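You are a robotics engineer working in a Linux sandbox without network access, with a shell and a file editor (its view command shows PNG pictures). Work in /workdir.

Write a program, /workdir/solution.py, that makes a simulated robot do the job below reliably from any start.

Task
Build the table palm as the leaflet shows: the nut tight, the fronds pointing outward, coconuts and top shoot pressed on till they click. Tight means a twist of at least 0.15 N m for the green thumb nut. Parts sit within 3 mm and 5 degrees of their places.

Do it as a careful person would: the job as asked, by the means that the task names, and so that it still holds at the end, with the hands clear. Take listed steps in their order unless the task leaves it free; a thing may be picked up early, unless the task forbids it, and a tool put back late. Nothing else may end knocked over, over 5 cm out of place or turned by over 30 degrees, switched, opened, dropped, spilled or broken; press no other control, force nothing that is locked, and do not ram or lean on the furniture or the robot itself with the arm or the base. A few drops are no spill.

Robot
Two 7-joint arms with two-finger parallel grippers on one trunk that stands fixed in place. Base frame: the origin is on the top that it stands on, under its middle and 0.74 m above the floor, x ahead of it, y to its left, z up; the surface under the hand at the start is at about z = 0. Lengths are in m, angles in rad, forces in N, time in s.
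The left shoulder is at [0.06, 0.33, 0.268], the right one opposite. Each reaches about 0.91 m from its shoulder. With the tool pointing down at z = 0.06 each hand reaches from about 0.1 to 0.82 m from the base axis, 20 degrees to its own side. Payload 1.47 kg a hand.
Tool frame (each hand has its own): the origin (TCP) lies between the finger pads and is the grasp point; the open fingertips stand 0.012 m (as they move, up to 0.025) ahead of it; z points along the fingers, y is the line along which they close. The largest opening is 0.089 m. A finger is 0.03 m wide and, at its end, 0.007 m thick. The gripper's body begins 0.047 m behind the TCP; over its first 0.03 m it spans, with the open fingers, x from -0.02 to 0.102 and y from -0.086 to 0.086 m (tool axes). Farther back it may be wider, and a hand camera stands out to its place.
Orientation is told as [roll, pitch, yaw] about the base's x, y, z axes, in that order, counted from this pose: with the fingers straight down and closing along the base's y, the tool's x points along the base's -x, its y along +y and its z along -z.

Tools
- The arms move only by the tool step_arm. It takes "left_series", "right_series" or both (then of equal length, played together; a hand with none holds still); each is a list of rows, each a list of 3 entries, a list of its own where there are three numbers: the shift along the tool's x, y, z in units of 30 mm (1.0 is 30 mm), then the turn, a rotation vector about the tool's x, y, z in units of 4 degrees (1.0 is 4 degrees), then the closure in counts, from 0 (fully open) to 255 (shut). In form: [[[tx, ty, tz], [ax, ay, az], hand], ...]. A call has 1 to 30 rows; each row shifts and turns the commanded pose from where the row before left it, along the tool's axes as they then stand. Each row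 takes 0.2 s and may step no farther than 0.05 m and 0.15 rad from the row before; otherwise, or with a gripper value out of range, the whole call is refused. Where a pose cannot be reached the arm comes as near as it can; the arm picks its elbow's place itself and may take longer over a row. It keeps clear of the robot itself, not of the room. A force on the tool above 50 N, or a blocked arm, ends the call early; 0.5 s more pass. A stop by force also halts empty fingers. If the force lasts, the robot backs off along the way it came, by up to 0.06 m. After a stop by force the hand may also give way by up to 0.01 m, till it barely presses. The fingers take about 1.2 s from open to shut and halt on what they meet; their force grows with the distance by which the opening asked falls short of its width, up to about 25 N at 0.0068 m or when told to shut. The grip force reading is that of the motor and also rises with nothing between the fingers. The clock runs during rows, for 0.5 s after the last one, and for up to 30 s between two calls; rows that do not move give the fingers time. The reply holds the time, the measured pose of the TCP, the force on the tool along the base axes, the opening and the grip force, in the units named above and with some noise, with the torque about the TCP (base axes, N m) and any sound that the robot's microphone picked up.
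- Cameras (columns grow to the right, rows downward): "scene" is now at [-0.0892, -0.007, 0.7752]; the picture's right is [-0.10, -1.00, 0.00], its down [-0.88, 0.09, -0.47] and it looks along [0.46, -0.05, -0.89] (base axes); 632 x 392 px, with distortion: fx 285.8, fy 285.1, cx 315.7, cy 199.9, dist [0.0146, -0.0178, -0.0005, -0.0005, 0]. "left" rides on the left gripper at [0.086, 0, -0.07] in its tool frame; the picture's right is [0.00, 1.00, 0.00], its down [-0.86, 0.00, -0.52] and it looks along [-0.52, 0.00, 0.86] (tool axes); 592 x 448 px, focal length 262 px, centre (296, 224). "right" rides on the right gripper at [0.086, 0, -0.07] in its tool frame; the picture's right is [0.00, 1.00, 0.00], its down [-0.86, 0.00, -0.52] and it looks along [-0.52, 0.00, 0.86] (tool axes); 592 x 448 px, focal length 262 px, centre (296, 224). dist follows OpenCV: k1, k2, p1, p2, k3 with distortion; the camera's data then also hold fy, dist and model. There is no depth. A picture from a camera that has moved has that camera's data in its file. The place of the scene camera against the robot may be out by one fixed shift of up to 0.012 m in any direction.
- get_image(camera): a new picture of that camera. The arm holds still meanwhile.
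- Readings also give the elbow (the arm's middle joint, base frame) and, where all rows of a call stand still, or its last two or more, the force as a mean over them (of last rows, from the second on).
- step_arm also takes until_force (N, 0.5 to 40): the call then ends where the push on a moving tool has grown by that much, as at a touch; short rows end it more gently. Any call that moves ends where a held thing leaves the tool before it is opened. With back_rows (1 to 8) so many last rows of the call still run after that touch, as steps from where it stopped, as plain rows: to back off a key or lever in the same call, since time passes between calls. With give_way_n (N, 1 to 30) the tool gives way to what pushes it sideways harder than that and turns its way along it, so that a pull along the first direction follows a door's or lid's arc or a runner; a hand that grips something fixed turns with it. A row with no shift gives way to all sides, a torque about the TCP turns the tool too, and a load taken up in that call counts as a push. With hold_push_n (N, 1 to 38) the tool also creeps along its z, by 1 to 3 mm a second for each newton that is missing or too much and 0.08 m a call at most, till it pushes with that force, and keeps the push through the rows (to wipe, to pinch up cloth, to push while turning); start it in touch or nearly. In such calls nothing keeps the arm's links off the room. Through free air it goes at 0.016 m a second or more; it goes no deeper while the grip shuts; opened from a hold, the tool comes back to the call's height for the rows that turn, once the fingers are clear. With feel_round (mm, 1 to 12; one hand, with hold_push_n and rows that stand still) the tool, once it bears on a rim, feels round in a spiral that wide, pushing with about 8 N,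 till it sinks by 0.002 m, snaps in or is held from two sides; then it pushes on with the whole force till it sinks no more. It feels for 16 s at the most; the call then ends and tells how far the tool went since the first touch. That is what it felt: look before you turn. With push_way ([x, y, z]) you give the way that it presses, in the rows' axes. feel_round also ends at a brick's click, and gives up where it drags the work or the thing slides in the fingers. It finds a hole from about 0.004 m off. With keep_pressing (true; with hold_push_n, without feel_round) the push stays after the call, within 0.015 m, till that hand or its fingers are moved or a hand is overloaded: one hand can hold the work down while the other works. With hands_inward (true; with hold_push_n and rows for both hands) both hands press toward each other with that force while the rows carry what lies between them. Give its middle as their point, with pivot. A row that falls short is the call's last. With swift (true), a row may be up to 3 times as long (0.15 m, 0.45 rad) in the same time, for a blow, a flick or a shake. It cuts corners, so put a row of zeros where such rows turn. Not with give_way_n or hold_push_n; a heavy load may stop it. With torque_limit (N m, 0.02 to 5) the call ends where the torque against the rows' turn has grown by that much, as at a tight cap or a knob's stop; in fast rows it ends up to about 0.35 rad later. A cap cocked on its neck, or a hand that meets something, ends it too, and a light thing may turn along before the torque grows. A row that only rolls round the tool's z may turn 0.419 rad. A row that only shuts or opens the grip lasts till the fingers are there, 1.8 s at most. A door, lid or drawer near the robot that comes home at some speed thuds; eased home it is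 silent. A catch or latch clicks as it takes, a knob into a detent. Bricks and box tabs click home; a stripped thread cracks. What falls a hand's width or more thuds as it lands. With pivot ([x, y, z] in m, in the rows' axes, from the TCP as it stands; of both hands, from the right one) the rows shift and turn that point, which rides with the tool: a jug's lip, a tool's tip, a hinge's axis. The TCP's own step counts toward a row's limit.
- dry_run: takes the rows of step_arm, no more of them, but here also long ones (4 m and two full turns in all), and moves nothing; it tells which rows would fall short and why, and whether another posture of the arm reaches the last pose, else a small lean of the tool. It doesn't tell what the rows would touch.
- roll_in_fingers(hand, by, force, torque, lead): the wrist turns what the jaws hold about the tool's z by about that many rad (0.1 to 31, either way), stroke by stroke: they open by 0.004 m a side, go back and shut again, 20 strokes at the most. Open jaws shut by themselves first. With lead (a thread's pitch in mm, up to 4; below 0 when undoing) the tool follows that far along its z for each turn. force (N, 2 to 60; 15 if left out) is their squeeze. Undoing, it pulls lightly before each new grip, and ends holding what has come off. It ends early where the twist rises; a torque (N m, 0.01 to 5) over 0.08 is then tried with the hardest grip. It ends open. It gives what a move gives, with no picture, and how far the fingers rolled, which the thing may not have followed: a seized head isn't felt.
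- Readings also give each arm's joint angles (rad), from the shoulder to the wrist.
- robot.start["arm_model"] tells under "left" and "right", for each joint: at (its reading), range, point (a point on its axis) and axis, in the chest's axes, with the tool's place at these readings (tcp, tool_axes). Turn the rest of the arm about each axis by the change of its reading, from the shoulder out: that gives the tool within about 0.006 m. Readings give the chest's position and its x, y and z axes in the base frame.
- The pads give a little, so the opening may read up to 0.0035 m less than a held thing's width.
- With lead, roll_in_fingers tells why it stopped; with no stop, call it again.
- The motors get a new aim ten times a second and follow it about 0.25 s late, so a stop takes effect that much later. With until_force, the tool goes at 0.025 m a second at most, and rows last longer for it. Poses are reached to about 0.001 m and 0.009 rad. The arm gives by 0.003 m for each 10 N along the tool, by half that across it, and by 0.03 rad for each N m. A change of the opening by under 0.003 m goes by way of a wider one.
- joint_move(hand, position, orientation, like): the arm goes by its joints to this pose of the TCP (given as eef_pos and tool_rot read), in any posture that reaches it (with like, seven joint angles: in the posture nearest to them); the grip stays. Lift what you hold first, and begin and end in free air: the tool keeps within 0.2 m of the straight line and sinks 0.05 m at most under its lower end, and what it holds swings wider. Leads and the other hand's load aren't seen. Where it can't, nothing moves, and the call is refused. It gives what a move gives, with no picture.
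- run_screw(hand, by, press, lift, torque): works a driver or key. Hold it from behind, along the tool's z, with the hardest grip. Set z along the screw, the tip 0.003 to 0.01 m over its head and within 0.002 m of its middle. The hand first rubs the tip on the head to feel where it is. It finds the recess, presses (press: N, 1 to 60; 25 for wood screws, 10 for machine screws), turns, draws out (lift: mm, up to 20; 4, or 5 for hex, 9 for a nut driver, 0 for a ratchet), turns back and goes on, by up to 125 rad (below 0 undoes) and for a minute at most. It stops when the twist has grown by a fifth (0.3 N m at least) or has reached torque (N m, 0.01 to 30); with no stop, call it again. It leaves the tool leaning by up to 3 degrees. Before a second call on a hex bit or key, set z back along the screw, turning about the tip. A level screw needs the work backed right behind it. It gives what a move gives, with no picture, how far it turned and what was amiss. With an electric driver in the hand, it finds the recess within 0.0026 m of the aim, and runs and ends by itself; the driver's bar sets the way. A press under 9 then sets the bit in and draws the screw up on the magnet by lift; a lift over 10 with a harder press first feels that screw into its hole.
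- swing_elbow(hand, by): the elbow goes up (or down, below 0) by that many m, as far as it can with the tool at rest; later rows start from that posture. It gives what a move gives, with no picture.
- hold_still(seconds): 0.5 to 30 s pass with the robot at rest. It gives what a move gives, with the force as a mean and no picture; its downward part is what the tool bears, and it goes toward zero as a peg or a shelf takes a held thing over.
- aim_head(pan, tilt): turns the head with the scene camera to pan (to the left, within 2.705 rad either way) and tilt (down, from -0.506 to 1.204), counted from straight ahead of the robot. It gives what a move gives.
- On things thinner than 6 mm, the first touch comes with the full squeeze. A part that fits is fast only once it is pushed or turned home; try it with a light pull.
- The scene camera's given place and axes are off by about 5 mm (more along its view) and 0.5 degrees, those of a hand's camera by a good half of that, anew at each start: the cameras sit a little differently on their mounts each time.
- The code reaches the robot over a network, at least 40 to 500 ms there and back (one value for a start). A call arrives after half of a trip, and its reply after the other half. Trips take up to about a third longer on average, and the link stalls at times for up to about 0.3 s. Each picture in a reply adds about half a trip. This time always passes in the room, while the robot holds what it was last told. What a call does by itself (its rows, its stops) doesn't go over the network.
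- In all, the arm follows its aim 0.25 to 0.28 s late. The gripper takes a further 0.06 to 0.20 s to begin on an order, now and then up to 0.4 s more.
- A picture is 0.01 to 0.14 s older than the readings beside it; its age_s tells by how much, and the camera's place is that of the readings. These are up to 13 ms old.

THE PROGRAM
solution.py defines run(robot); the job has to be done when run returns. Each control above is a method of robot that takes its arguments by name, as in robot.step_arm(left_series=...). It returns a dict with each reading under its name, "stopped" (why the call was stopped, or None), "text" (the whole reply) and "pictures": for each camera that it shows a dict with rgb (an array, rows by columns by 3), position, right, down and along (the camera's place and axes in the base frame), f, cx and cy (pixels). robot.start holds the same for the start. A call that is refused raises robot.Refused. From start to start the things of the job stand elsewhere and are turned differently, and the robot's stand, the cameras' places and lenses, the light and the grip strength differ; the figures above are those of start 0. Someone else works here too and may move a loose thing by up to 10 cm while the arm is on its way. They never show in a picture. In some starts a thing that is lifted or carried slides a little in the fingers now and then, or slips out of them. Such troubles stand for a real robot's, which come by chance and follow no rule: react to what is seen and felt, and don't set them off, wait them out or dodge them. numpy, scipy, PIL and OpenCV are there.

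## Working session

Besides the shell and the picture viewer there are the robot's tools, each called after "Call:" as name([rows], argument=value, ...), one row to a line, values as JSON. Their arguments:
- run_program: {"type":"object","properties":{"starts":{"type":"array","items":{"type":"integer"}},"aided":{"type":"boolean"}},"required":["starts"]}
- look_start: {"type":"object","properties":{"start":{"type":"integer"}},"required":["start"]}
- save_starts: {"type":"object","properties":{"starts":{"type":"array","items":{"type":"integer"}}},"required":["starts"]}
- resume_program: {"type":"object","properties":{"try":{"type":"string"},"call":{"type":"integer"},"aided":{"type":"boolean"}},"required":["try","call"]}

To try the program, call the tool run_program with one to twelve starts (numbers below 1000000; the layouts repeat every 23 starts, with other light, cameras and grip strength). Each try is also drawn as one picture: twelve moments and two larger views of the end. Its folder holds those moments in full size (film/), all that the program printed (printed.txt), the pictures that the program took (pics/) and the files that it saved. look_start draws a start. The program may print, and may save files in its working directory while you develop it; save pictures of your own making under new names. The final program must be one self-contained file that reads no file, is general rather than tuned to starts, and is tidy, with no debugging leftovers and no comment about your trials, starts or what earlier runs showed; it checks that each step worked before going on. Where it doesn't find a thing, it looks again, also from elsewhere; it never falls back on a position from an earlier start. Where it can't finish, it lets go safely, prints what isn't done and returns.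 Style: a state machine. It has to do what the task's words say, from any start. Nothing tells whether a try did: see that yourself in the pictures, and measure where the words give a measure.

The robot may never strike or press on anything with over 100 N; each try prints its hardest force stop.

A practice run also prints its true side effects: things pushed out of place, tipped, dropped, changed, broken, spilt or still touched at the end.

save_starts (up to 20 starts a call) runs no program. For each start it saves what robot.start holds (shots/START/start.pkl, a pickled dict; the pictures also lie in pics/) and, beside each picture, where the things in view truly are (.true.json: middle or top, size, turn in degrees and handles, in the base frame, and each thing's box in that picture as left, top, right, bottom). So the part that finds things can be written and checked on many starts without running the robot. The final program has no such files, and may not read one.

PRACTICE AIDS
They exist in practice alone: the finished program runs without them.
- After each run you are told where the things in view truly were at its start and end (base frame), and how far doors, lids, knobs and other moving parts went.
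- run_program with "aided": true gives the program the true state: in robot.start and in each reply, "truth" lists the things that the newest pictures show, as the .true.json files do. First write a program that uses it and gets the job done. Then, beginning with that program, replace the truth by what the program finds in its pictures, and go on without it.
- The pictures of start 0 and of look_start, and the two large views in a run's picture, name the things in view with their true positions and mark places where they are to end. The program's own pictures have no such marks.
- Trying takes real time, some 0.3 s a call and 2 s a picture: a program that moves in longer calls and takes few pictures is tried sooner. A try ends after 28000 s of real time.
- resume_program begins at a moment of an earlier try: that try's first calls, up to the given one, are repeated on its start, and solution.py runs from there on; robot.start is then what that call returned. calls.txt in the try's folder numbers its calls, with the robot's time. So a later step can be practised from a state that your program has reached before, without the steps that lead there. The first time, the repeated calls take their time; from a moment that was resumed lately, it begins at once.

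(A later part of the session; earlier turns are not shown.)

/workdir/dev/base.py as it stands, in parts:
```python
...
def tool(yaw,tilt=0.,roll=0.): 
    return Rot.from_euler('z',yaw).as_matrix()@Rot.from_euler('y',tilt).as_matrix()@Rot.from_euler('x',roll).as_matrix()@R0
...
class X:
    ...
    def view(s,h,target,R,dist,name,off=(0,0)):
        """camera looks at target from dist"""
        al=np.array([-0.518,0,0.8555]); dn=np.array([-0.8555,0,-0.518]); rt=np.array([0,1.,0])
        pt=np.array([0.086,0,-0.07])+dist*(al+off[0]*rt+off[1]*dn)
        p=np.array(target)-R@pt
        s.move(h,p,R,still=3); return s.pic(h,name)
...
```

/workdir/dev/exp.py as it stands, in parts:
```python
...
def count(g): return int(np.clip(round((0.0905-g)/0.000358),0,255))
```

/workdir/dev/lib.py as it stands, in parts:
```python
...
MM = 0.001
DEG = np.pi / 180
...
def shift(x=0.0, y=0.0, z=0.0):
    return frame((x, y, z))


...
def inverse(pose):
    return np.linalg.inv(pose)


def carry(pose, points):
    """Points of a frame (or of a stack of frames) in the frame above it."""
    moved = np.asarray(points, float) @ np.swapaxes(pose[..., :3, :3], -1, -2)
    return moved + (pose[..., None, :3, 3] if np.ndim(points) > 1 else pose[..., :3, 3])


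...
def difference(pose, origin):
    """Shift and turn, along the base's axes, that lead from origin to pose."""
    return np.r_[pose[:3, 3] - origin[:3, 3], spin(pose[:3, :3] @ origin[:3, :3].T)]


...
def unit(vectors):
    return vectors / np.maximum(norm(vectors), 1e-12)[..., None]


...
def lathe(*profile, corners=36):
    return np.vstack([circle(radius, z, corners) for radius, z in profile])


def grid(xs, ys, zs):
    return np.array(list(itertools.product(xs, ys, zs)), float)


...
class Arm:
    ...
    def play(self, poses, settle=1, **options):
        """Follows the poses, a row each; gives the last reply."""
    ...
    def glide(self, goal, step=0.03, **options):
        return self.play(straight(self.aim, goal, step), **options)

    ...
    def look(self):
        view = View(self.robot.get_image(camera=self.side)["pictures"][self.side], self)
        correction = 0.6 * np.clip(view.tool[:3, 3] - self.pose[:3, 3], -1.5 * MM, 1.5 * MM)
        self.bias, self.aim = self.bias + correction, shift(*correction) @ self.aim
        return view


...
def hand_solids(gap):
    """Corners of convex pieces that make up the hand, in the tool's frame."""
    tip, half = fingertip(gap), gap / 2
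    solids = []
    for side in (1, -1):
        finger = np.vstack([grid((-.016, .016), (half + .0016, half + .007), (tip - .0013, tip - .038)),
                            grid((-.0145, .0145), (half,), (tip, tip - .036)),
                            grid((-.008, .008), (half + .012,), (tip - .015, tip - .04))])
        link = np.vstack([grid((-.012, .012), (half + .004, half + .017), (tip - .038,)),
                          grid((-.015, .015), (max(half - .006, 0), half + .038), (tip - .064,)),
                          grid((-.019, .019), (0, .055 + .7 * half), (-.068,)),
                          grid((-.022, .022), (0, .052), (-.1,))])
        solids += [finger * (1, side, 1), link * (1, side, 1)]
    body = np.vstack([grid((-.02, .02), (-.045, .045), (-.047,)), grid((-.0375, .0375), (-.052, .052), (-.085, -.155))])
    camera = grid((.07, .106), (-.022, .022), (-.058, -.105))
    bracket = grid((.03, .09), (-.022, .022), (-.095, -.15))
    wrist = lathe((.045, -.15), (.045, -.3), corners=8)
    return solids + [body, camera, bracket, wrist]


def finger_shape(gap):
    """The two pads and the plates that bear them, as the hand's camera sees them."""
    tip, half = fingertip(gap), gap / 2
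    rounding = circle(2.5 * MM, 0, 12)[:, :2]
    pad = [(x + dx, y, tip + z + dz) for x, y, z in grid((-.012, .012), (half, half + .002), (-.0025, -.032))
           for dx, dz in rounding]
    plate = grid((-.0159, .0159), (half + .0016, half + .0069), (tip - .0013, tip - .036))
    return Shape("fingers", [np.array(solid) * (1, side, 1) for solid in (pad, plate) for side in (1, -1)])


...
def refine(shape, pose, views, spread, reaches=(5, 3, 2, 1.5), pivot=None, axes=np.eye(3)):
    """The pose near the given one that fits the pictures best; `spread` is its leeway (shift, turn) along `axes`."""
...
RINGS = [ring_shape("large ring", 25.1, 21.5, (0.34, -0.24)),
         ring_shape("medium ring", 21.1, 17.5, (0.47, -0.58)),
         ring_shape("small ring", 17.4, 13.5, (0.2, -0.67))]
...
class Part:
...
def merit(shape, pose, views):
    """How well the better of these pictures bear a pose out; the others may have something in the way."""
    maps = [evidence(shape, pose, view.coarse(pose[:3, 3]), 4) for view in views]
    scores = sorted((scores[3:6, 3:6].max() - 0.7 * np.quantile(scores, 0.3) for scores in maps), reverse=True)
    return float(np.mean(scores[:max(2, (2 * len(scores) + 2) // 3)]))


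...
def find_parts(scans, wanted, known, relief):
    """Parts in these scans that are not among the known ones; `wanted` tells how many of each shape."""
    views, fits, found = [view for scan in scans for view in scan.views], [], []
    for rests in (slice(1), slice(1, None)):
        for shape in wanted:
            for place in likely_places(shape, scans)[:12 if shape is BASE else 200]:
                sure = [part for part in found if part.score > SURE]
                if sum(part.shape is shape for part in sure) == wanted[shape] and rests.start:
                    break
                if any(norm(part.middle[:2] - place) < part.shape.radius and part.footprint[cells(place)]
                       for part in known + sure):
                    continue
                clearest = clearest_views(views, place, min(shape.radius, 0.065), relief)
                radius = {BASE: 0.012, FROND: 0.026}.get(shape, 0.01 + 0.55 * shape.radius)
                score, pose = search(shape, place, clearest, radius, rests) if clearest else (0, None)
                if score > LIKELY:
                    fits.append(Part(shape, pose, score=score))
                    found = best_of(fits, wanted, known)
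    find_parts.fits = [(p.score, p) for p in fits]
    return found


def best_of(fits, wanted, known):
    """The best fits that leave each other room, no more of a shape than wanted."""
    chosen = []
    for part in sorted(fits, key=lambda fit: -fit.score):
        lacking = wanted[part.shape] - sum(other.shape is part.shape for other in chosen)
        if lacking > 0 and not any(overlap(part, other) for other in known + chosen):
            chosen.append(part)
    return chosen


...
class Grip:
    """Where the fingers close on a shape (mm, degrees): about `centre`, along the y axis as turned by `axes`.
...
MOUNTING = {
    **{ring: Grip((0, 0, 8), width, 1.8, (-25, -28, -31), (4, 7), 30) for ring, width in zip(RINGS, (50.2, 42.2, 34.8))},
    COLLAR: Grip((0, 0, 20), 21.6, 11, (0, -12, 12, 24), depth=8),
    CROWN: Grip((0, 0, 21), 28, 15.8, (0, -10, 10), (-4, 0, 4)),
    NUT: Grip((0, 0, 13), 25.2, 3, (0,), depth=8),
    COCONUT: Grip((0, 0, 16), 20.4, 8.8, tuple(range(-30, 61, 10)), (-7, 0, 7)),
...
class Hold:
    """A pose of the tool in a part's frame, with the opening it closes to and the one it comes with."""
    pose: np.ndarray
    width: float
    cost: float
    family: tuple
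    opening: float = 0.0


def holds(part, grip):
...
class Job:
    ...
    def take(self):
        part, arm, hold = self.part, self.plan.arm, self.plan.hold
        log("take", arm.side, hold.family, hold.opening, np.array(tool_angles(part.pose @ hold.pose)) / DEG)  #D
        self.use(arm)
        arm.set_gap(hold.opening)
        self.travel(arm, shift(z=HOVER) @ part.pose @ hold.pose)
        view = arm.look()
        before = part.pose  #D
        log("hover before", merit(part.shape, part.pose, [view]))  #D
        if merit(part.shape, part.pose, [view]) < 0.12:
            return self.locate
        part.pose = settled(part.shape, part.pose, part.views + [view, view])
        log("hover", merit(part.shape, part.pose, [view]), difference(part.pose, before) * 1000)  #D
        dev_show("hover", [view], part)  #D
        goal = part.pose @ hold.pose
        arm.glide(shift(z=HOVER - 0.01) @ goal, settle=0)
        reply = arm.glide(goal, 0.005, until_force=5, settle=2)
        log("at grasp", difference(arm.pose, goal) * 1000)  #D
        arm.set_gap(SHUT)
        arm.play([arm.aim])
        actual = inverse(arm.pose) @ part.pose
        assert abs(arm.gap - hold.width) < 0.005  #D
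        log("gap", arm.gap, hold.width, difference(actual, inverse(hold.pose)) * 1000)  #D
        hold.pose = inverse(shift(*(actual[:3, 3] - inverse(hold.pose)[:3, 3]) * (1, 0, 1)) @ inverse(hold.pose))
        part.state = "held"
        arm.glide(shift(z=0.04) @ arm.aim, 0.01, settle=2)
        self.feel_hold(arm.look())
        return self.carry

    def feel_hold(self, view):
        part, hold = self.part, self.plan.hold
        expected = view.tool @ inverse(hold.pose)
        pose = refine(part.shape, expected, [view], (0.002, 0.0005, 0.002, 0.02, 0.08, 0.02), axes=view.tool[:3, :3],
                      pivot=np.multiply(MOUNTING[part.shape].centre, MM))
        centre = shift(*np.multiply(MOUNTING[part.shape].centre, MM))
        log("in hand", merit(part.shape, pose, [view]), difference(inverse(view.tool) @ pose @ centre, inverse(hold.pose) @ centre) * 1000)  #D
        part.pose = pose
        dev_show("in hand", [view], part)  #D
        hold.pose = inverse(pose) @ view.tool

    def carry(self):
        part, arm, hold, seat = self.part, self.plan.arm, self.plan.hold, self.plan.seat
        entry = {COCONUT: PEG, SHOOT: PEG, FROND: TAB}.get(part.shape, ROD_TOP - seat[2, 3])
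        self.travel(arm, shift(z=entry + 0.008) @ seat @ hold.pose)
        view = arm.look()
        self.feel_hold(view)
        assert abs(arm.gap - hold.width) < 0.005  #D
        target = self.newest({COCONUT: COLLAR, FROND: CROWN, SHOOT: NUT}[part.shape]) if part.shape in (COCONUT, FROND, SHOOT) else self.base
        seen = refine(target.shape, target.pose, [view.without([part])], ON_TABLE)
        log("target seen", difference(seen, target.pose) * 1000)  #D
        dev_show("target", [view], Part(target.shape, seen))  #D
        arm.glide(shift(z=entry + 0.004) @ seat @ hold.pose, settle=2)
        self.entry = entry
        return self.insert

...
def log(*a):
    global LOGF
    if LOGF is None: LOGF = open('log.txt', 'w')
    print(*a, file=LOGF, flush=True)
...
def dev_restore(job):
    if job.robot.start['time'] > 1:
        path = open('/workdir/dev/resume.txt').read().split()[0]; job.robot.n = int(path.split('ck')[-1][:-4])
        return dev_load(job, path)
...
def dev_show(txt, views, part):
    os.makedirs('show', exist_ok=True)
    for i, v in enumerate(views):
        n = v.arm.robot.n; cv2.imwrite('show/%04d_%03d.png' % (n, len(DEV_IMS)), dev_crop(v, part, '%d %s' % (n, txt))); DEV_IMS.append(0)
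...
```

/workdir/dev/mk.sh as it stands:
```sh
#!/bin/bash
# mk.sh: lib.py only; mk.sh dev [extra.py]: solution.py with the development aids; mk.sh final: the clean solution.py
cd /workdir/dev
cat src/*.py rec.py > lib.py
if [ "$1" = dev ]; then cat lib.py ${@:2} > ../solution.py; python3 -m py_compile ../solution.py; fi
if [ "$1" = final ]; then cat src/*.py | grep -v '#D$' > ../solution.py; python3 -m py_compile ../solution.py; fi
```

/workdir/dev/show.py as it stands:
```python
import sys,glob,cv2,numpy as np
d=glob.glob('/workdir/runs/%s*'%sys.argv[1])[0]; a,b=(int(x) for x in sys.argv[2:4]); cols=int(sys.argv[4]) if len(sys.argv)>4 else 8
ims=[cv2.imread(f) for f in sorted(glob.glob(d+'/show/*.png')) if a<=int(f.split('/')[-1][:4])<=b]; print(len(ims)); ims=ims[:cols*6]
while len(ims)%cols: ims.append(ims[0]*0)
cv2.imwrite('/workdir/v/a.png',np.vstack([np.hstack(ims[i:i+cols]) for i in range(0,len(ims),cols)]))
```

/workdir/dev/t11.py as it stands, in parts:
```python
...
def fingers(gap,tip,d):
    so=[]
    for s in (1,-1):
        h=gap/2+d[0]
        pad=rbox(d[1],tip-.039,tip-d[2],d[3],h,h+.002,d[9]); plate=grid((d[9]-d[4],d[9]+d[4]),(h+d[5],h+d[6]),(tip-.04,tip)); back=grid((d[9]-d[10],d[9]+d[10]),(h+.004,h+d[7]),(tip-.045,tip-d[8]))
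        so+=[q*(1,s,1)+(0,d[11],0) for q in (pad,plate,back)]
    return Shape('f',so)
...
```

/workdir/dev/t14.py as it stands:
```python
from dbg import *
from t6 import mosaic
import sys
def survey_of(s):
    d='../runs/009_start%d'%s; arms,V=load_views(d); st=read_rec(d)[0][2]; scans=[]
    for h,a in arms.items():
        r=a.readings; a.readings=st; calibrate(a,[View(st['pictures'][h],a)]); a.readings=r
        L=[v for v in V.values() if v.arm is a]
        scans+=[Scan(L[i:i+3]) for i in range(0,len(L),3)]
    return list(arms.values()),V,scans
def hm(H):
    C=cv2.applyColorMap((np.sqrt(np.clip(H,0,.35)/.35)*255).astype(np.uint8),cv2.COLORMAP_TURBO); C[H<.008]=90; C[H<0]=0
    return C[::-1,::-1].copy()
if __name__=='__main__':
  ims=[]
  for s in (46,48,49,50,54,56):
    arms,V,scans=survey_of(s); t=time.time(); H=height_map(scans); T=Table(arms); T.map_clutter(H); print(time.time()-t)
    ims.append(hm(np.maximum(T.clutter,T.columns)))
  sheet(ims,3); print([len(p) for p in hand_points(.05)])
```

```bash
cd /workdir/dev && cat > ed.py <<'E'
def sub(f,a,b):
    f='/workdir/dev/'+(f if f.endswith('.py') else __import__('glob').glob('/workdir/dev/src/'+f+'_*.py')[0][13:])
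    s=open(f).read(); assert s.count(a)==1,(f,s.count(a),a); open(f,'w').write(s.replace(a,b))
def between(f,a,b,new):
    f='/workdir/dev/'+(f if f.endswith('.py') else __import__('glob').glob('/workdir/dev/src/'+f+'_*.py')[0][13:])
    s=open(f).read(); assert s.count(a)==1,(f,s.count(a),a); i=s.index(a); j=s.index(b,i) if b else len(s); open(f,'w').write(s[:i]+new+s[j:])
E
python3 - <<'E'
from ed import *
between('d','    body = np.vstack([grid((-.02, .02)','\n\ndef finger_shape','''    body = np.vstack([grid((-.021, .029), (-.049, .049), (-.045,)), grid((-.028, .033), (-.05, .05), (-.09,)),
                      grid((-.036, .036), (-.053, .053), (-.17,))])
    back = grid((-.054, -.03), (-.017, .017), (-.08, -.117))
    camera, bracket = (np.array([(x, y, z) for x, z in profile for y in (-width, width)]) for width, profile in (
        (.022, ((.112, -.086), (.097, -.062), (.068, -.077), (.085, -.101))),
        (.012, ((.085, -.099), (.076, -.083), (.033, -.106), (.033, -.123)))))
    wrist = lathe((.045, -.17), (.045, -.3), corners=8)
    return solids + [body, back, camera, bracket, wrist]
''')
sub('j','''    **{ring: Grip((0, 0, 8), width, 1.8, (-25, -28, -31), (4, 7), 30) for ring, width in zip(RINGS, (50.2, 42.2, 34.8))},''',
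'''    **{ring: Grip((0, 0, 11.4), width, 1.8, (-27, -31, -35, -37, 54), (-9, 3, 6), 30)
       for ring, width in zip(RINGS, (50.2, 42.2, 34.8))},''')
sub('i','''fits.append(Part(shape, pose, score=score))''','''fits.append(Part(shape, grounded(shape, pose), score=score))''')
sub('i','''def best_of(''','''def grounded(shape, pose):
    """The pose, set on the table if it is nearly there."""
    lowest = carry(pose, shape.corners)[:, 2].min()
    return shift(z=-lowest) @ pose if lowest < 2 * MM else pose


def best_of(''')
sub('i',"    find_parts.fits = [(p.score, p) for p in fits]\n","    find_parts.fits = [(p.score, p) for p in fits]  #D\n")
sub('j','''    opening: float = 0.0
''','''    opening: float = 0.0
    misread: float = None
''')
between('m','''        part.state = "held"
''','    def carry(self)','''        part.state = "held"
        self.feel_hold(arm.look())
        arm.glide(shift(z=0.04) @ arm.aim, 0.01)
        return self.carry

    def feel_hold(self, view):
        """Measures how the part sits in the fingers. Its distance from the camera is read against the first picture's."""
        part, hold = self.part, self.plan.hold
        centre = shift(*np.multiply(MOUNTING[part.shape].centre, MM))
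        expected = view.tool @ inverse(hold.pose) @ centre
        sight, across = unit(expected[:3, 3] - view.eye), view.tool[:3, 1]
        axes = np.c_[np.cross(across, sight), across, sight]
        start = shift(*sight * (hold.misread or 0)) @ expected
        pose = refine(part.shape, start @ inverse(centre), [view], (0.003, 0.0007, 0.003, 0.02, 0.1, 0.02),
                      pivot=centre[:3, 3], axes=axes) @ centre
        change = difference(pose, start)
        farther = change[:3] @ sight
        log("in hand", merit(part.shape, pose @ inverse(centre), [view]), np.r_[change[:3] @ axes, change[3:] @ axes] * 1000)  #D
        dev_show("in hand", [view], Part(part.shape, pose @ inverse(centre)))  #D
        if hold.misread is None:
            hold.misread, farther = farther, 0.0
        slid = abs(change[:3] @ axes[:, 0]) > 0.8 * MM or abs(change[3:] @ across) > 2 * DEG
        part.pose = shift(*-sight * (hold.misread + farther * (not slid))) @ pose @ inverse(centre)
        hold.pose = inverse(part.pose) @ view.tool

''')
sub('m','''        arm.play([arm.aim])
''','''        arm.play([arm.aim], settle=0)
''')
E
./mk.sh dev; export OMP_NUM_THREADS=1 OPENBLAS_NUM_THREADS=1; ls /tmp/lay*; timeout 500 python3 t26.py 46 48 49 50 54 56 60 68 | cut -c1-330
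```

```text
/tmp/lay46.pkl
/tmp/lay48.pkl
/tmp/lay49.pkl
/tmp/lay50.pkl
/tmp/lay54.pkl
/tmp/lay56.pkl
/tmp/lay60.pkl
/tmp/lay68.pkl
46 11s [ 0.3179 -0.0305] la r1.7 -35/6 | la r1.5 -37/6 | me r1.4 -35/6 | me l1.2 -31/6 | sm r1.2 -31/6 | sm r1.2 -27/3 | co r0.6 -12/0 | co r0.4 0/0 | co l0.5 0/0 | co r0.5 0/0 | cr l1.3 10/0 | nu l0.0 0/0 | fr r0.4 0/0 | fr l0.5 0/0 | fr r0.5 0/0 | fr r0.6 0/0 | FROND NONE [134.  -3.] t12 | FROND NONE [110. 132.] t156 | to l1.1
48 9s [0.4861 0.2477] la l1.8 -37/6 | la l1.7 -37/6 | me l1.5 -37/6 | me l1.3 -31/6 | sm l1.3 -31/6 | sm l1.2 -31/6 | co l0.0 0/0 | co l0.5 0/0 | co l0.5 0/0 | co l1.5 -20/0 | cr r1.0 10/0 | nu l0.0 0/0 | fr l0.4 0/0 | fr l0.6 0/0 | fr l0.6 0/0 | fr l0.7 0/0 | fr l1.8 15/-2 | FROND NONE [894. 324.] t11 | to l1.3 0/-7
49 10s [0.3192 0.4687] la l1.7 -37/6 | la l1.5 -37/6 | me l1.6 -37/6 | me l1.3 -31/6 | sm l1.3 -31/6 | sm l1.8 -37/6 | co l3.2 24/0 | co l0.6 0/0 | co l1.4 -20/0 | co l1.8 -10/7 | cr l0.6 0/0 | nu l0.4 0/0 | fr l0.5 0/0 | fr l0.6 0/0 | fr l0.7 0/0 | fr l1.3 0/0 | fr l1.7 10/-2 | FROND NONE [357. 617.] t67 | to l1.1 0/0
50 11s [0.4901 0.2481] la l1.7 -35/6 | la l1.4 -35/6 | me l1.5 -35/6 | me r1.5 -31/6 | sm l1.2 -31/6 | sm l1.2 -27/3 | co l0.5 0/0 | co l0.5 0/0 | co l0.5 0/0 | co l1.4 -20/0 | cr r1.2 10/0 | nu l0.4 0/0 | fr l0.5 0/0 | fr l0.5 0/0 | fr l0.6 0/0 | fr l0.8 0/0 | fr l1.5 0/-2n | fr l1.7 15/0 | to l1.1 0/0
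54 15s [ 0.2701 -0.0787] la l1.6 -35/6 | la r2.0 -37/3 | me l1.5 -35/6 | me l1.3 -31/6 | sm r1.2 -31/6 | sm l1.3 -31/6 | co r0.9 -12/0 | co l0.4 0/0 | co r0.5 0/0 | COCONUT NONE [  14. -170.] t131 | CROWN NONE [  97. -444.] t0 | nu l0.0 0/0 | fr r0.5 0/0 | fr r0.5 0/0 | fr r0.5 0/0 | fr l0.6 0/0 | fr r0.7 0/0 | fr r0.7 0/0 | to 
56 11s [0.488  0.2464] la l2.0 -35/6 | la l1.4 -35/6 | me l1.4 -35/6 | me r1.4 -31/6 | sm l1.2 -31/6 | sm l1.3 -31/6 | co r0.9 12/0 | co l0.4 0/0 | co r0.8 10/0 | co l1.8 -20/0 | cr l1.0 0/0 | nu l0.0 0/0 | fr l0.5 0/0 | fr l0.6 0/0 | fr l0.9 5/0 | FROND NONE [838. 387.] t12 | FROND NONE [576. 172.] t11 | FROND NONE [591. 302.] 
60 12s [0.3184 0.1691] la l1.7 -35/6 | la l1.5 -37/6 | me r1.5 -35/6 | me r1.4 -31/6 | sm l1.2 -31/6 | sm l1.2 -31/6 | co r0.1 0/0 | co r0.4 0/0 | co l0.5 0/0 | co r0.5 0/0 | cr l0.3 0/0 | nu r0.0 0/0 | fr l0.6 0/0 | fr r0.6 0/0 | fr l0.6 0/0 | fr l0.7 0/0 | fr l2.6 -10/2 | FROND NONE [338. 379.] t67 | to r1.1 0/0
68 13s [ 0.3207 -0.0317] la r1.6 -35/6 | la l1.5 -35/6 | me r1.4 -35/6 | me r1.3 -31/6 | sm r1.2 -31/6 | sm r1.2 -31/6 | co l0.1 0/0 | co r0.5 0/0 | co l0.5 0/0 | co l0.5 0/0 | cr l1.2 10/0 | nu r0.0 0/0 | fr r0.5 0/0 | fr r0.5 0/0 | fr l0.6 0/0 | fr r1.6 -15/2 | fr r1.8 10/0 | FROND NONE [444. 289.] t156 | to l2.3 -30/7
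```

Call:
resume_program(try="013_start50", call=0)

```text
refused: call: 1 to 105 in that try
```

Call:
run_program(starts=[50])

```text
start 50: the program ran to its end; ended at 1079 s after 520 calls; force stops 0; side effects: wp frond is still touched; picture: runs/016_start50/film.png
truly, at the start (base frame, m): large trunk ring middle [0.365, 0.214, 0.008], turned -48.0 degrees; large trunk ring middle [0.33, 0.098, 0.008], turned -134.0 degrees; medium trunk ring middle [0.201, 0.296, 0.008], turned 54.0 degrees; medium trunk ring middle [0.192, 0.211, 0.008], turned -46.0 degrees; small trunk ring middle [0.307, 0.319, 0.008], turned 37.0 degrees; small trunk ring middle [0.407, 0.136, 0.008], turned 40.0 degrees; coconut collar middle [0.239, 0.049, 0.015], turned 137.0 degrees; palm crown middle [0.066, 0.107, 0.013], turned -45.0 degrees; palm frond middle [0.416, 0.388, 0.016], turned 93.0 degrees; palm frond middle [0.411, 0.572, 0.016], turned 71.0 degrees; palm frond middle [0.641, 0.458, 0.024], turned -157.0 degrees; palm frond middle [0.676, 0.585, 0.016], turned -72.0 degrees; palm frond middle [0.746, 0.379, 0.029], turned 46.0 degrees; palm frond middle [0.799, 0.461, 0.016], turned 142.0 degrees; small coconut middle [0.466, -0.114, 0.014], turned -7.0 degrees; small coconut middle [0.551, 0.171, 0.014], turned -159.0 degrees
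truly, at the end (base frame, m): large trunk ring middle [0.488, 0.246, 0.048], turned -31.0 degrees; large trunk ring middle [0.488, 0.246, 0.032], turned -120.0 degrees; medium trunk ring middle [0.488, 0.247, 0.08], turned -21.0 degrees; medium trunk ring middle [0.488, 0.247, 0.064], turned -32.0 degrees; small trunk ring middle [0.488, 0.247, 0.096], turned 22.0 degrees; palm frond middle [0.416, 0.388, 0.016], turned 93.0 degrees; palm frond middle [0.411, 0.572, 0.016], turned 71.0 degrees; palm frond middle [0.676, 0.585, 0.016], turned -72.0 degrees; palm frond middle [0.746, 0.379, 0.029], turned 46.0 degrees; palm frond middle [0.799, 0.461, 0.016], turned 142.0 degrees; top shoot middle [0.267, -0.039, 0.022], turned -1.0 degrees; frond holder middle [0.659, 0.397, 0.009], turned -44.0 degrees; palm foot middle [0.488, 0.247, 0.094], turned -135.0 degrees; box leaflet middle [0.061, -0.57, 0.133], turned -135.0 degrees
Traceback (most recent call last):
  File "solution.py", line 1675, in run
    Job(robot).run()  #D
    ~~~~~~~~~~~~~~^^
  File "solution.py", line 1455, in run
    state = state()
  File "solution.py", line 1582, in take
    assert abs(arm.gap - hold.width) < 0.005  #D
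           ^^^^^^^^^^^^^^^^^^^^^^^^^^^^^^^^^
AssertionError
```

```bash
cd /workdir/dev && grep -v "step_arm\|^== \(choose\|locate\|carry\|release\|check\|insert\)\|^found\|^hover [0-9]" ../runs/016_start50/log.txt | sed 's/  */ /g; s/\([0-9]\.[0-9]\)[0-9]*\([] ]\)/\1\2/g' | awk '/^== take/{printf "\n"} {printf "%s | ", $0}' | sed 's/hover before/hb/; s/== take //' | cut -c1-720
```

```text
== survey call 0 cpu 0 | locate 1.0175758663355738 | 
large ring call 78 cpu 38 | take left (-35, 6, 0) 0.0 [-29.2 -35. -0. ] | hb 0.9063418575661263 | at grasp [-0.6 0.4 -0.8 -1.0 3.0 -2.7] | gap 0.0 0.0 [ 0.1 -0.0 -0.9 1.5 2.1 -2.0] | in hand 0.7 [-0.0 -0.2 2.7 2.3 2.0 -3.5] | in hand 0.7 [ 0.0 -0.0 -0.5 4.9 0.6 -0.5] | target seen [ 0.6 -0.1 0. 0. -0. -16.3] | over seat [ 1.6 -0.5 168.1 4.5 -3.8 -2.1 ] | entered [ -0.6 -0.0 152.2 1.0 -0.9 -2.2] | seated [-0.5 -0.2 1.1 1.8 1.9 -3.2] | check 0.8 [ 0.2 0.1 1.1 9.8 -7.8 9.2 ] | locate 1.008433715277931 | 
large ring call 110 cpu 39 | take left (-35, 6, 0) 0.0 [-33.5 -35. -0. ] | hb 0.9509306424994096 | at grasp [-0.0 -0.0 0.2 -0.1 2.6 2.4] | gap 0.0 0.0 [ 0.3 -0.1 0.3 2.7 2.1 1.0] | in hand 0.7 [-0.2 -0.0 2.5 2.9 3.8 -3.6] | in hand 0.5 [ 0.0 -0.0 0.0 0.2 0.7 -1.7] | target seen [ 0.9 -0.1 0. 0. -0. -19.6] | over seat [ 0.1 -0.7 151.8 4.8 -4.8 -0.8] | entered [ -0.4 -0.2 135.6 4.8 -4.8 1.1] | seated [-0.3 -0.5 1.0 2.4 1.9 -0.9] | check 0.7 [ 0.0 0.0 0.9 9.7 -4.0 6.1] | locate 0.913201991992837 | 
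medium ring call 142 cpu 41 | take left (-37, 6, 0) 0.0 [-30.8 -37. 0. ] | hb 0.596873504558967 | at grasp [-0.0 0.6 0.1 -0.5 5.2 0.6] | gap 0.0 0.0 [ 0.5 -0.1 -0.3 -1.2 -1.7 1.0] | in hand 0.4 [-0.0 0.1 1.3 -1.9 6.9 0.4] | in hand 0.6 [-0.0 0.1 0.9 -0.4 -4.1 -2.2] | target seen [ 0.5 -0.1 0. 0. -0. 0.5] | over seat [ 1.2 0.1 138.4 1.1 -0.9 -3.1] | entered [ -0.5 -0.0 120.3 -0.9 -2.4 -2.9 ] | seated [-0.5 -0.4 1.0 2.4 -2.3 -3.3] | check 0.8 [ 0.0 -0.5 1.0 -6.7 -7.6 -6.9] | locate 0.9584824389744997 | 
medium ring call 177 cpu 43 | take right (-31, 6, 0) 0.0 [ 9.1 -31. -0. ] | hb 0.7754085402663414 | at grasp [-2.2 0.4 -0.4 0.0 -0.0 -1.8] | gap 0.0 0.0 [ 1.6 0.8 -1.3 -0.9 -0.0 -1.5] | in hand 0.5 [ 0.7 -0.0 1.0 6.7 -2.4 1.2] | in hand 1.0 [-0.0 0.0 1.2 1.8 -1.7 0.7] | target seen [ 0.5 -1.8 -0. 0. -0. 0.1] | over seat [ -0.6 -0.6 120.2 2.1 0.5 3.7] | entered [ 0.0 -0.5 113.1 -0.4 1.0 2.7] | felt [ 0.2 -0.2 33.7 31.8 15.2 4.1] | seated [ 0.1 -0.4 1.4 30.5 15.4 4.6] | check 0.8 [ 1.1 -0.5 0.4 2.9 -6.3 -71.9] | locate 1.0121548138484013 | 
small ring call 215 cpu 45 | take left (-31, 6, 0) 0.0 [ -8.0 -31. 0. ] | hb 0.6520783433623742 | at grasp [-0.9 -0.2 0.9 -1.9 -1.7 -2.2] | gap 0.0 0.0 [ 1.1 -0.4 0.5 0.3 -2.0 -2.7] | in hand 0.3 [-0.0 -0.0 1.0 1.7 1.7 -2.2 ] | in hand 0.7 [-0.1 -0.2 2.5 4.9 -1.8 -5.4] | target seen [ 0.7 -0.1 0. 0. -0. -19.9] | over seat [ -0.5 -0.1 104.3 0.1 -5.1 1.5 ] | entered [ 0.6 0.2 90.0 0.1 -5.1 1.5 ] | seated [ 0.4 -0.5 1.1 0.1 -5.1 1.5 ] | check 0.8 [ 0.3 -0.3 0.6 6.3 0.8 5.4] | locate 1.1245290732829405 | 
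small ring call 247 cpu 47 | take left (-31, 6, 0) 0.0 [-34.9 -31. -0. ] | hb 0.8018604913178035 | at grasp [ 0.9 0.1 -0.6 2.0 -1.5 -1.8] | gap 0.0 0.0 [-0.8 0.7 -0.1 -3.1 -0.0 -0.2] | in hand 0.6 [-0.0 -0.0 0.0 2.7 4.1 4.5] | in hand 0.8 [-0.1 -0.2 3.4 -1.1 -5.8 -2.5] | target seen [ 0.7 0.0 0. 0. -0. -17.7] | over seat [ 0.5 0.1 88.6 -3.1 -2.6 -0.3 ] | entered [-0.8 0.8 71.7 -3.1 -2.6 -0.3 ] | seated [-0.7 0.6 0.8 -3.1 -2.6 -0.3 ] | check 0.8 [ -0.3 0.4 0.7 3.1 -7.1 -28.2] | locate 0.771103097618106 | 
collar call 279 cpu 48 | take left (0, 0, 0) 0.0 [-58.3 0. -0. ] | hb 0.7929181601047188 | at grasp [-0.8 -1.6 0.5 1.7 1.0 0.8] | gap 0.0 0.0 [-0.9 -1.6 0.6 0.0 2. 0.8] | in hand 0.7 [ 0.3 0.0 0.7 6.1 17.0 -1.9] | in hand 0.7 [-0.0 -0.0 0.0 -1.9 4.3 0.3] | target seen [ 1.0 0.1 -0. -0. -0. -3.4] | over seat [ 0.4 -1.5 73.5 1.7 -0.9 -0.7] | entered [ 0.0 0.5 56.6 -1.6 -2.0 -0.7] | seated [-0.5 -0.2 0.9 2.2 1.0 0.2] | check 0.7 [ 0.3 -0.7 0.5 -17.5 -3.0 104.1] | locate 0.5574222614933677 | 
coconut call 311 cpu 50 | take left (0, 0, 0) 0.0 [-57.7 -0. 0. ] | hb 0.5449497885428681 | at grasp [ 0.8 0.6 0.3 -0.6 -2.7 0.1] | gap 0.0 0.0 [ 0.0 1.0 0.3 -2.0 -1.9 0.1] | in hand 0.3 [-0.3 -0.0 -0.3 -1.3 4.9 0.8 ] | in hand 0.3 [ -0.0 0.0 -0.3 -1.2 -18.8 0.9] | target seen [-0.3 0.5 0. 0. -0. 3.6] | over seat [ 0.1 -0.2 11.0 -5.7 4.5 -2.5] | entered [-0.3 -0.0 0.6 1.6 -0.9 -1.4] | seated [ 0.9 -0.3 -1.3 -2.9 1.1 2.5] | check 0.4 [ -0.9 0.2 1.8 -0.5 3.0 -31.3] | locate 0.6194684002656321 | 
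coconut call 342 cpu 52 | take left (0, 0, 0) 0.0 [-17.7 -0. -0. ] | hb 0.6587152098691138 | at grasp [-0.2 -0.0 -3.2 -0.6 -1.8 1.6] | gap 0.0 0.0 [ 0.1 -0.1 -3.2 -0.0 -2. 1.6] | in hand 0.4 [-0.3 -0.0 -0.8 0.6 -5.7 -0.5] | in hand 0.1 [-0.1 -0.0 0.3 -0.3 4.0 -0.0 ] | target seen [-0.5 0.5 -0. 0. -0. 8.0] | over seat [-0.9 -0.0 10.2 -0.8 -4.6 -4.9] | entered [-0.6 -0.8 1.9 -2.8 4.9 -2.9] | felt [ -0.1 -1.3 1.7 6.3 -10.6 56.9] | seated [ 0.1 -1.4 1.4 8.2 -12.9 57.9] | check 0.4 [ 1.4 -0.4 1.8 -12.8 3.5 -0.3] | locate 0.42789412490116285 | 
coconut call 374 cpu 53 | take left (-10, 0, 0) 0.0 [-104.6 -10. 0. ] | hb 0.45123567858515956 | at grasp [ 0.0 -0.1 -0.9 -4.6 4.1 -2.1] | gap 0.0 0.0 [-0.4 0.1 -0.8 2.5 -5.5 -2.6] | in hand 0.4 [ -0.5 -0.0 -0.7 1.9 -22.9 -2.3] | in hand 0.2 [-0.0 0.0 0.3 -1.3 -6.3 2.0] | target seen [ 0.0 0.5 -0. -0. -0. -40.0] | over seat [-1.4 -0.5 10.3 -0.6 4.3 0.5] | entered [ 0.0 0.9 0.9 -0.6 4.3 0.5] | seated [ 0.7 1.0 0.3 -6.8 5.6 -4.1] | check 0.4 [ 0.9 0.1 0.9 14.3 -15.3 -11.3] | locate 0.7318016365086584 | 
crown call 410 cpu 54 | take right (10, -4, 0) 0.0 [45.5 10. -0. ] | hb 0.6977457968685277 | at grasp [ 0.4 0.0 1.4 3.8 1.7 -2.6] | gap 0.0 0.0 [-0.7 -0.2 1.4 -3.4 -1.4 -3.3] | in hand 0.6 [ 0.1 0.0 0.0 -3.9 5.7 -1.2] | in hand 0.7 [ 0.0 0.0 0.0 4.0 -0.1 -1.1] | target seen [ 0.3 -0.1 -0. -0. 0. -3.1] | over seat [ 1.5 0.7 44.7 0.2 0.3 3.1] | entered [ 0.1 -0.0 27.5 0.2 0.3 3.1] | seated [ 0.5 0.2 0.5 3.2 -2.4 1.9] | check 0.7 [ 0.4 -0.8 -0.5 -11.8 2.4 -2.0] | locate 0.7875589131167027 | 
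nut call 447 cpu 55 | take left (0, 0, 0) 0.0 [12.9 0. 0. ] | hb 0.7844114234815418 | at grasp [ 0.6 0.4 0.1 -1.9 -0.4 1.1] | gap 0.0 0.0 [-0.7 0.3 0.1 2. -0.0 1.1] | in hand 0.6 [ 0.3 0.0 0.9 4.2 -45.7 -3.9] | in hand 0.5 [ 0.0 -0.0 0.5 4.8 -5.5 -3.9] | target seen [ 1.1 0.0 0. 0. -0. -4.8] | over seat [-0.5 0.4 16.5 4.1 3.3 6.1] | entered [ 0.2 -0.0 8.1 3.6 1.3 2.1 ] | felt [ 1.0 -0.6 5.9 -0.6 -6.7 -18.9] |  #464 862.3 roll_in_fingers {'hand': 'left', 'by': 31, 'lead': 1.25, 'torque': 0.3} l n0 [0.4887, 0.2475, 0.2] F[-0.3, 0.7, 0.2] M[-0.01, 0.01, -0.0] g0.0371/0 ['fingers rolled: 18.151', 'strokes: 7'] | rolled [ 3.0 0.0 0.6 104.7 -46.0 -2487.4] |  #465 933.0 roll_in_fingers {'hand': 'left', 'by': 31, 'lead
frond call 481 cpu 59 | take left (0, 0, np.int64(180)) 0.0 [23.1 1.1 0.1] | hb 0.7891329778073064 | at grasp [ 0.1 -0.0 0.1 0.4 -0.8 0.5] | gap 0.0 0.0 [-0.2 -0.1 0.2 -0.0 -0.9 0.5] | in hand 0.7 [-0.0 -0.0 -1.5 18.2 34.5 -1.7] | in hand 0.2 [-0.6 -0.0 2.1 2.0 -7.2 -7.8] | target seen [ 0.5 -0.1 0. 0. -0. 17.4] | over seat [ 1.7 1.0 16.5 1.2 2.3 3.3] | entered [-1.5 -0.2 0.8 0.0 4.2 3.3] | seated [-0.5 0.0 -0.4 2.5 0.5 3.2] | check 0.4 [ 0.3 -1.4 0.0 -29.1 -27.5 -6.6 ] | locate 0.5901544004437277 | 
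frond call 512 cpu 62 | take left (0, 0, np.int64(0)) 0.0 [ 70.9 -11.4 -0.2] | hb 0.43977672728226913 | at grasp [ 0.6 -0.0 -2.8 -4.1 -1.6 0.2] | Traceback (most recent call last): |  File "solution.py", line 1675, in run |  Job(robot).run() #D |  ~~~~~~~~~~~~~~^^ |  File "solution.py", line 1455, in run |  state = state() |  File "solution.py", line 1582, in take |  assert abs(arm.gap - hold.width) < 0.0 #D |  ^^^^^^^^^^^^^^^^^^^^^^^^^^^^^^^^^ | AssertionError |  | 
```

```bash
cd /workdir/runs/016_start50 && ls -l --time-style=full-iso ck*.pkl | sort -k7 | awk '{printf "%s %s; ", substr($7,1,8), $9}'; ls -l --time-style=full-iso solution.py film.png | awk '{print $7,$9}'; grep -n "heard" log.txt | cut -c1-330; sed -n '/== insert nut/,/== check nut/p' log.txt | cut -c1-300; tail -22 log.txt | head -11 | cut -c1-200
```

```text
08:07:36 ck72.pkl; 08:08:22 ck92.pkl; 08:08:52 ck104.pkl; 08:09:33 ck124.pkl; 08:10:11 ck136.pkl; 08:10:52 ck156.pkl; 08:11:22 ck168.pkl; 08:12:06 ck191.pkl; 08:12:48 ck206.pkl; 08:13:25 ck229.pkl; 08:13:52 ck241.pkl; 08:14:22 ck261.pkl; 08:14:46 ck273.pkl; 08:15:14 ck293.pkl; 08:15:45 ck305.pkl; 08:16:18 ck325.pkl; 08:16:50 ck336.pkl; 08:17:21 ck356.pkl; 08:18:52 ck368.pkl; 08:19:27 ck388.pkl; 08:19:58 ck399.pkl; 08:20:42 ck424.pkl; 08:21:13 ck438.pkl; 08:21:54 ck461.pkl; 08:31:39 ck475.pkl; 08:32:15 ck495.pkl; 08:32:42 ck506.pkl; 00:00:00.000000000 film.png
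08:04:14.905573051 solution.py
335:  #326 547.5 step_arm {'until_force': 4} l n11 [0.5113, 0.2363, 0.1551] F[-1.6, 1.3, 1.3] M[0.1, 0.04, 0.02] g0.0202/20 stopped in row 9 (left hand): the force on the tool changed by as much ['heard: snap']
340:  #328 552.1 step_arm  l n1 [0.5124, 0.2362, 0.1537] F[1.5, 0.2, 0.3] M[0.0, -0.02, -0.01] g0.0277/0  ['heard: pop']
413:  #389 657.3 step_arm {'until_force': 4} l n10 [0.486, 0.2701, 0.1551] F[-0.7, 0.1, 1.3] M[-0.03, 0.01, 0.03] g0.0210/20 stopped in row 9 (left hand): the force on the tool changed by as much ['heard: snap']
== insert nut  call 461 cpu 55
over seat [-0.5787  0.4129 16.5685  4.1531  3.3332  6.1588]
  #462 781.9 step_arm {'until_force': 4} l n12 [0.4878, 0.2476, 0.2123] F[0.4, -0.9, 0.6] M[0.02, 0.02, -0.01] g0.0246/19 stopped in row 7 (left hand): the force on the tool changed by as much 
entered [ 0.2775 -0.003   8.1691  3.6462  1.392   2.162 ]
  #463 799.0 step_arm {'hold_push_n': 10, 'feel_round': 4} l n3 [0.4883, 0.2471, 0.2101] F[-5.1, 0.1, 9.9] M[0.01, 0.06, 0.0] g0.0246/20  ['the left tool went since the first touch: [0.0003, -0.0005, -0.002]']
felt [  1.0115  -0.6385   5.9735  -0.6661  -6.7871 -18.9329]
  #464 862.3 roll_in_fingers {'hand': 'left', 'by': 31, 'lead': 1.25, 'torque': 0.3} l n0 [0.4887, 0.2475, 0.2047] F[-0.3, 0.7, 0.2] M[-0.01, 0.01, -0.01] g0.0371/0  ['fingers rolled: 18.151', 'strokes: 7']
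rolled [    3.0268     0.0139     0.6426   104.7383   -46.0569 -2487.4997]
  #465 933.0 roll_in_fingers {'hand': 'left', 'by': 31, 'lead': 1.25, 'torque': 0.3} l n0 [0.4887, 0.2477, 0.2012] F[0.5, -0.1, -0.4] M[0.01, 0.02, 0.02] g0.0354/0  ['fingers rolled: 18.85', 'strokes: 7']
rolled [    2.941     -0.0131    -2.8616    98.5414   -54.0857 -2504.3879]
  #466 996.4 roll_in_fingers {'hand': 'left', 'by': 31, 'lead': 1.25, 'torque': 0.3} l n0 [0.4869, 0.2466, 0.2015] F[-0.2, 1.2, -0.9] M[-0.01, -0.02, -0.02] g0.0354/0  ['fingers rolled: 9.442', 'strokes: 8']
rolled [    0.9063    -0.836     -2.5788    93.7141   -38.2082 -2546.9088]
seated [    0.9063    -0.836     -2.5788    93.7141   -38.2082 -2546.9088]
== release nut  call 466 cpu 56
  #467 997.8 step_arm  l n1 [0.4868, 0.2466, 0.2015] F[0.7, 0.6, 0.1] M[0.01, 0.01, 0.02] g0.0325/0  
  #468 999.1 step_arm  l n3 [0.4878, 0.2464, 0.2136] F[-0.5, 0.2, -0.2] M[0.01, -0.02, 0.02] g0.0325/0  
  #469 1000.5 step_arm  l n3 [0.4875, 0.2474, 0.2379] F[0.2, -0.3, 0.3] M[-0.01, -0.02, 0.01] g0.0325/0  
== check nut  call 469 cpu 56
== take frond  call 512 cpu 62
take left (0, 0, np.int64(0)) 0.0196 [ 70.9702 -11.4155  -0.2016]
  #513 1068.4 step_arm  l n1 [0.451, 0.508, 0.0456] F[-0.2, -0.3, -0.2] M[0.01, -0.01, 0.01] g0.0196/0  
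  #515 1072.9 step_arm  l n18 [0.3969, 0.5334, 0.0733] F[-0.3, -0.7, 0.4] M[-0.01, 0.04, 0.01] g0.0196/0  
hover before 0.43977672728226913
hover 0.47088884787736573 [-0.0216 -0.0453  0.1235  1.7233  9.1381  2.0219]
  #517 1074.2 step_arm  l n1 [0.3978, 0.534, 0.063] F[-0.1, 0.6, -0.2] M[0.0, 0.01, -0.03] g0.0196/0  
  #518 1076.2 step_arm {'until_force': 5} l n7 [0.3981, 0.534, 0.0369] F[0.3, 0.4, -0.3] M[0.01, -0.03, 0.0] g0.0196/0  
at grasp [ 0.6808 -0.0296 -2.8738 -4.1828 -1.6366  0.2791]
  #519 1077.5 step_arm  l n1 [0.3982, 0.534, 0.037] F[0.1, -0.1, -0.4] M[-0.03, -0.04, 0.02] g0.0107/20  
  #520 1078.4 step_arm  l n1 [0.3982, 0.5341, 0.037] F[-0.8, 1.2, 0.0] M[-0.01, -0.01, 0.0] g0.0107/20  
```

```bash
cd /workdir/dev && python3 show.py 016 305 410 8
```

```text
28
```

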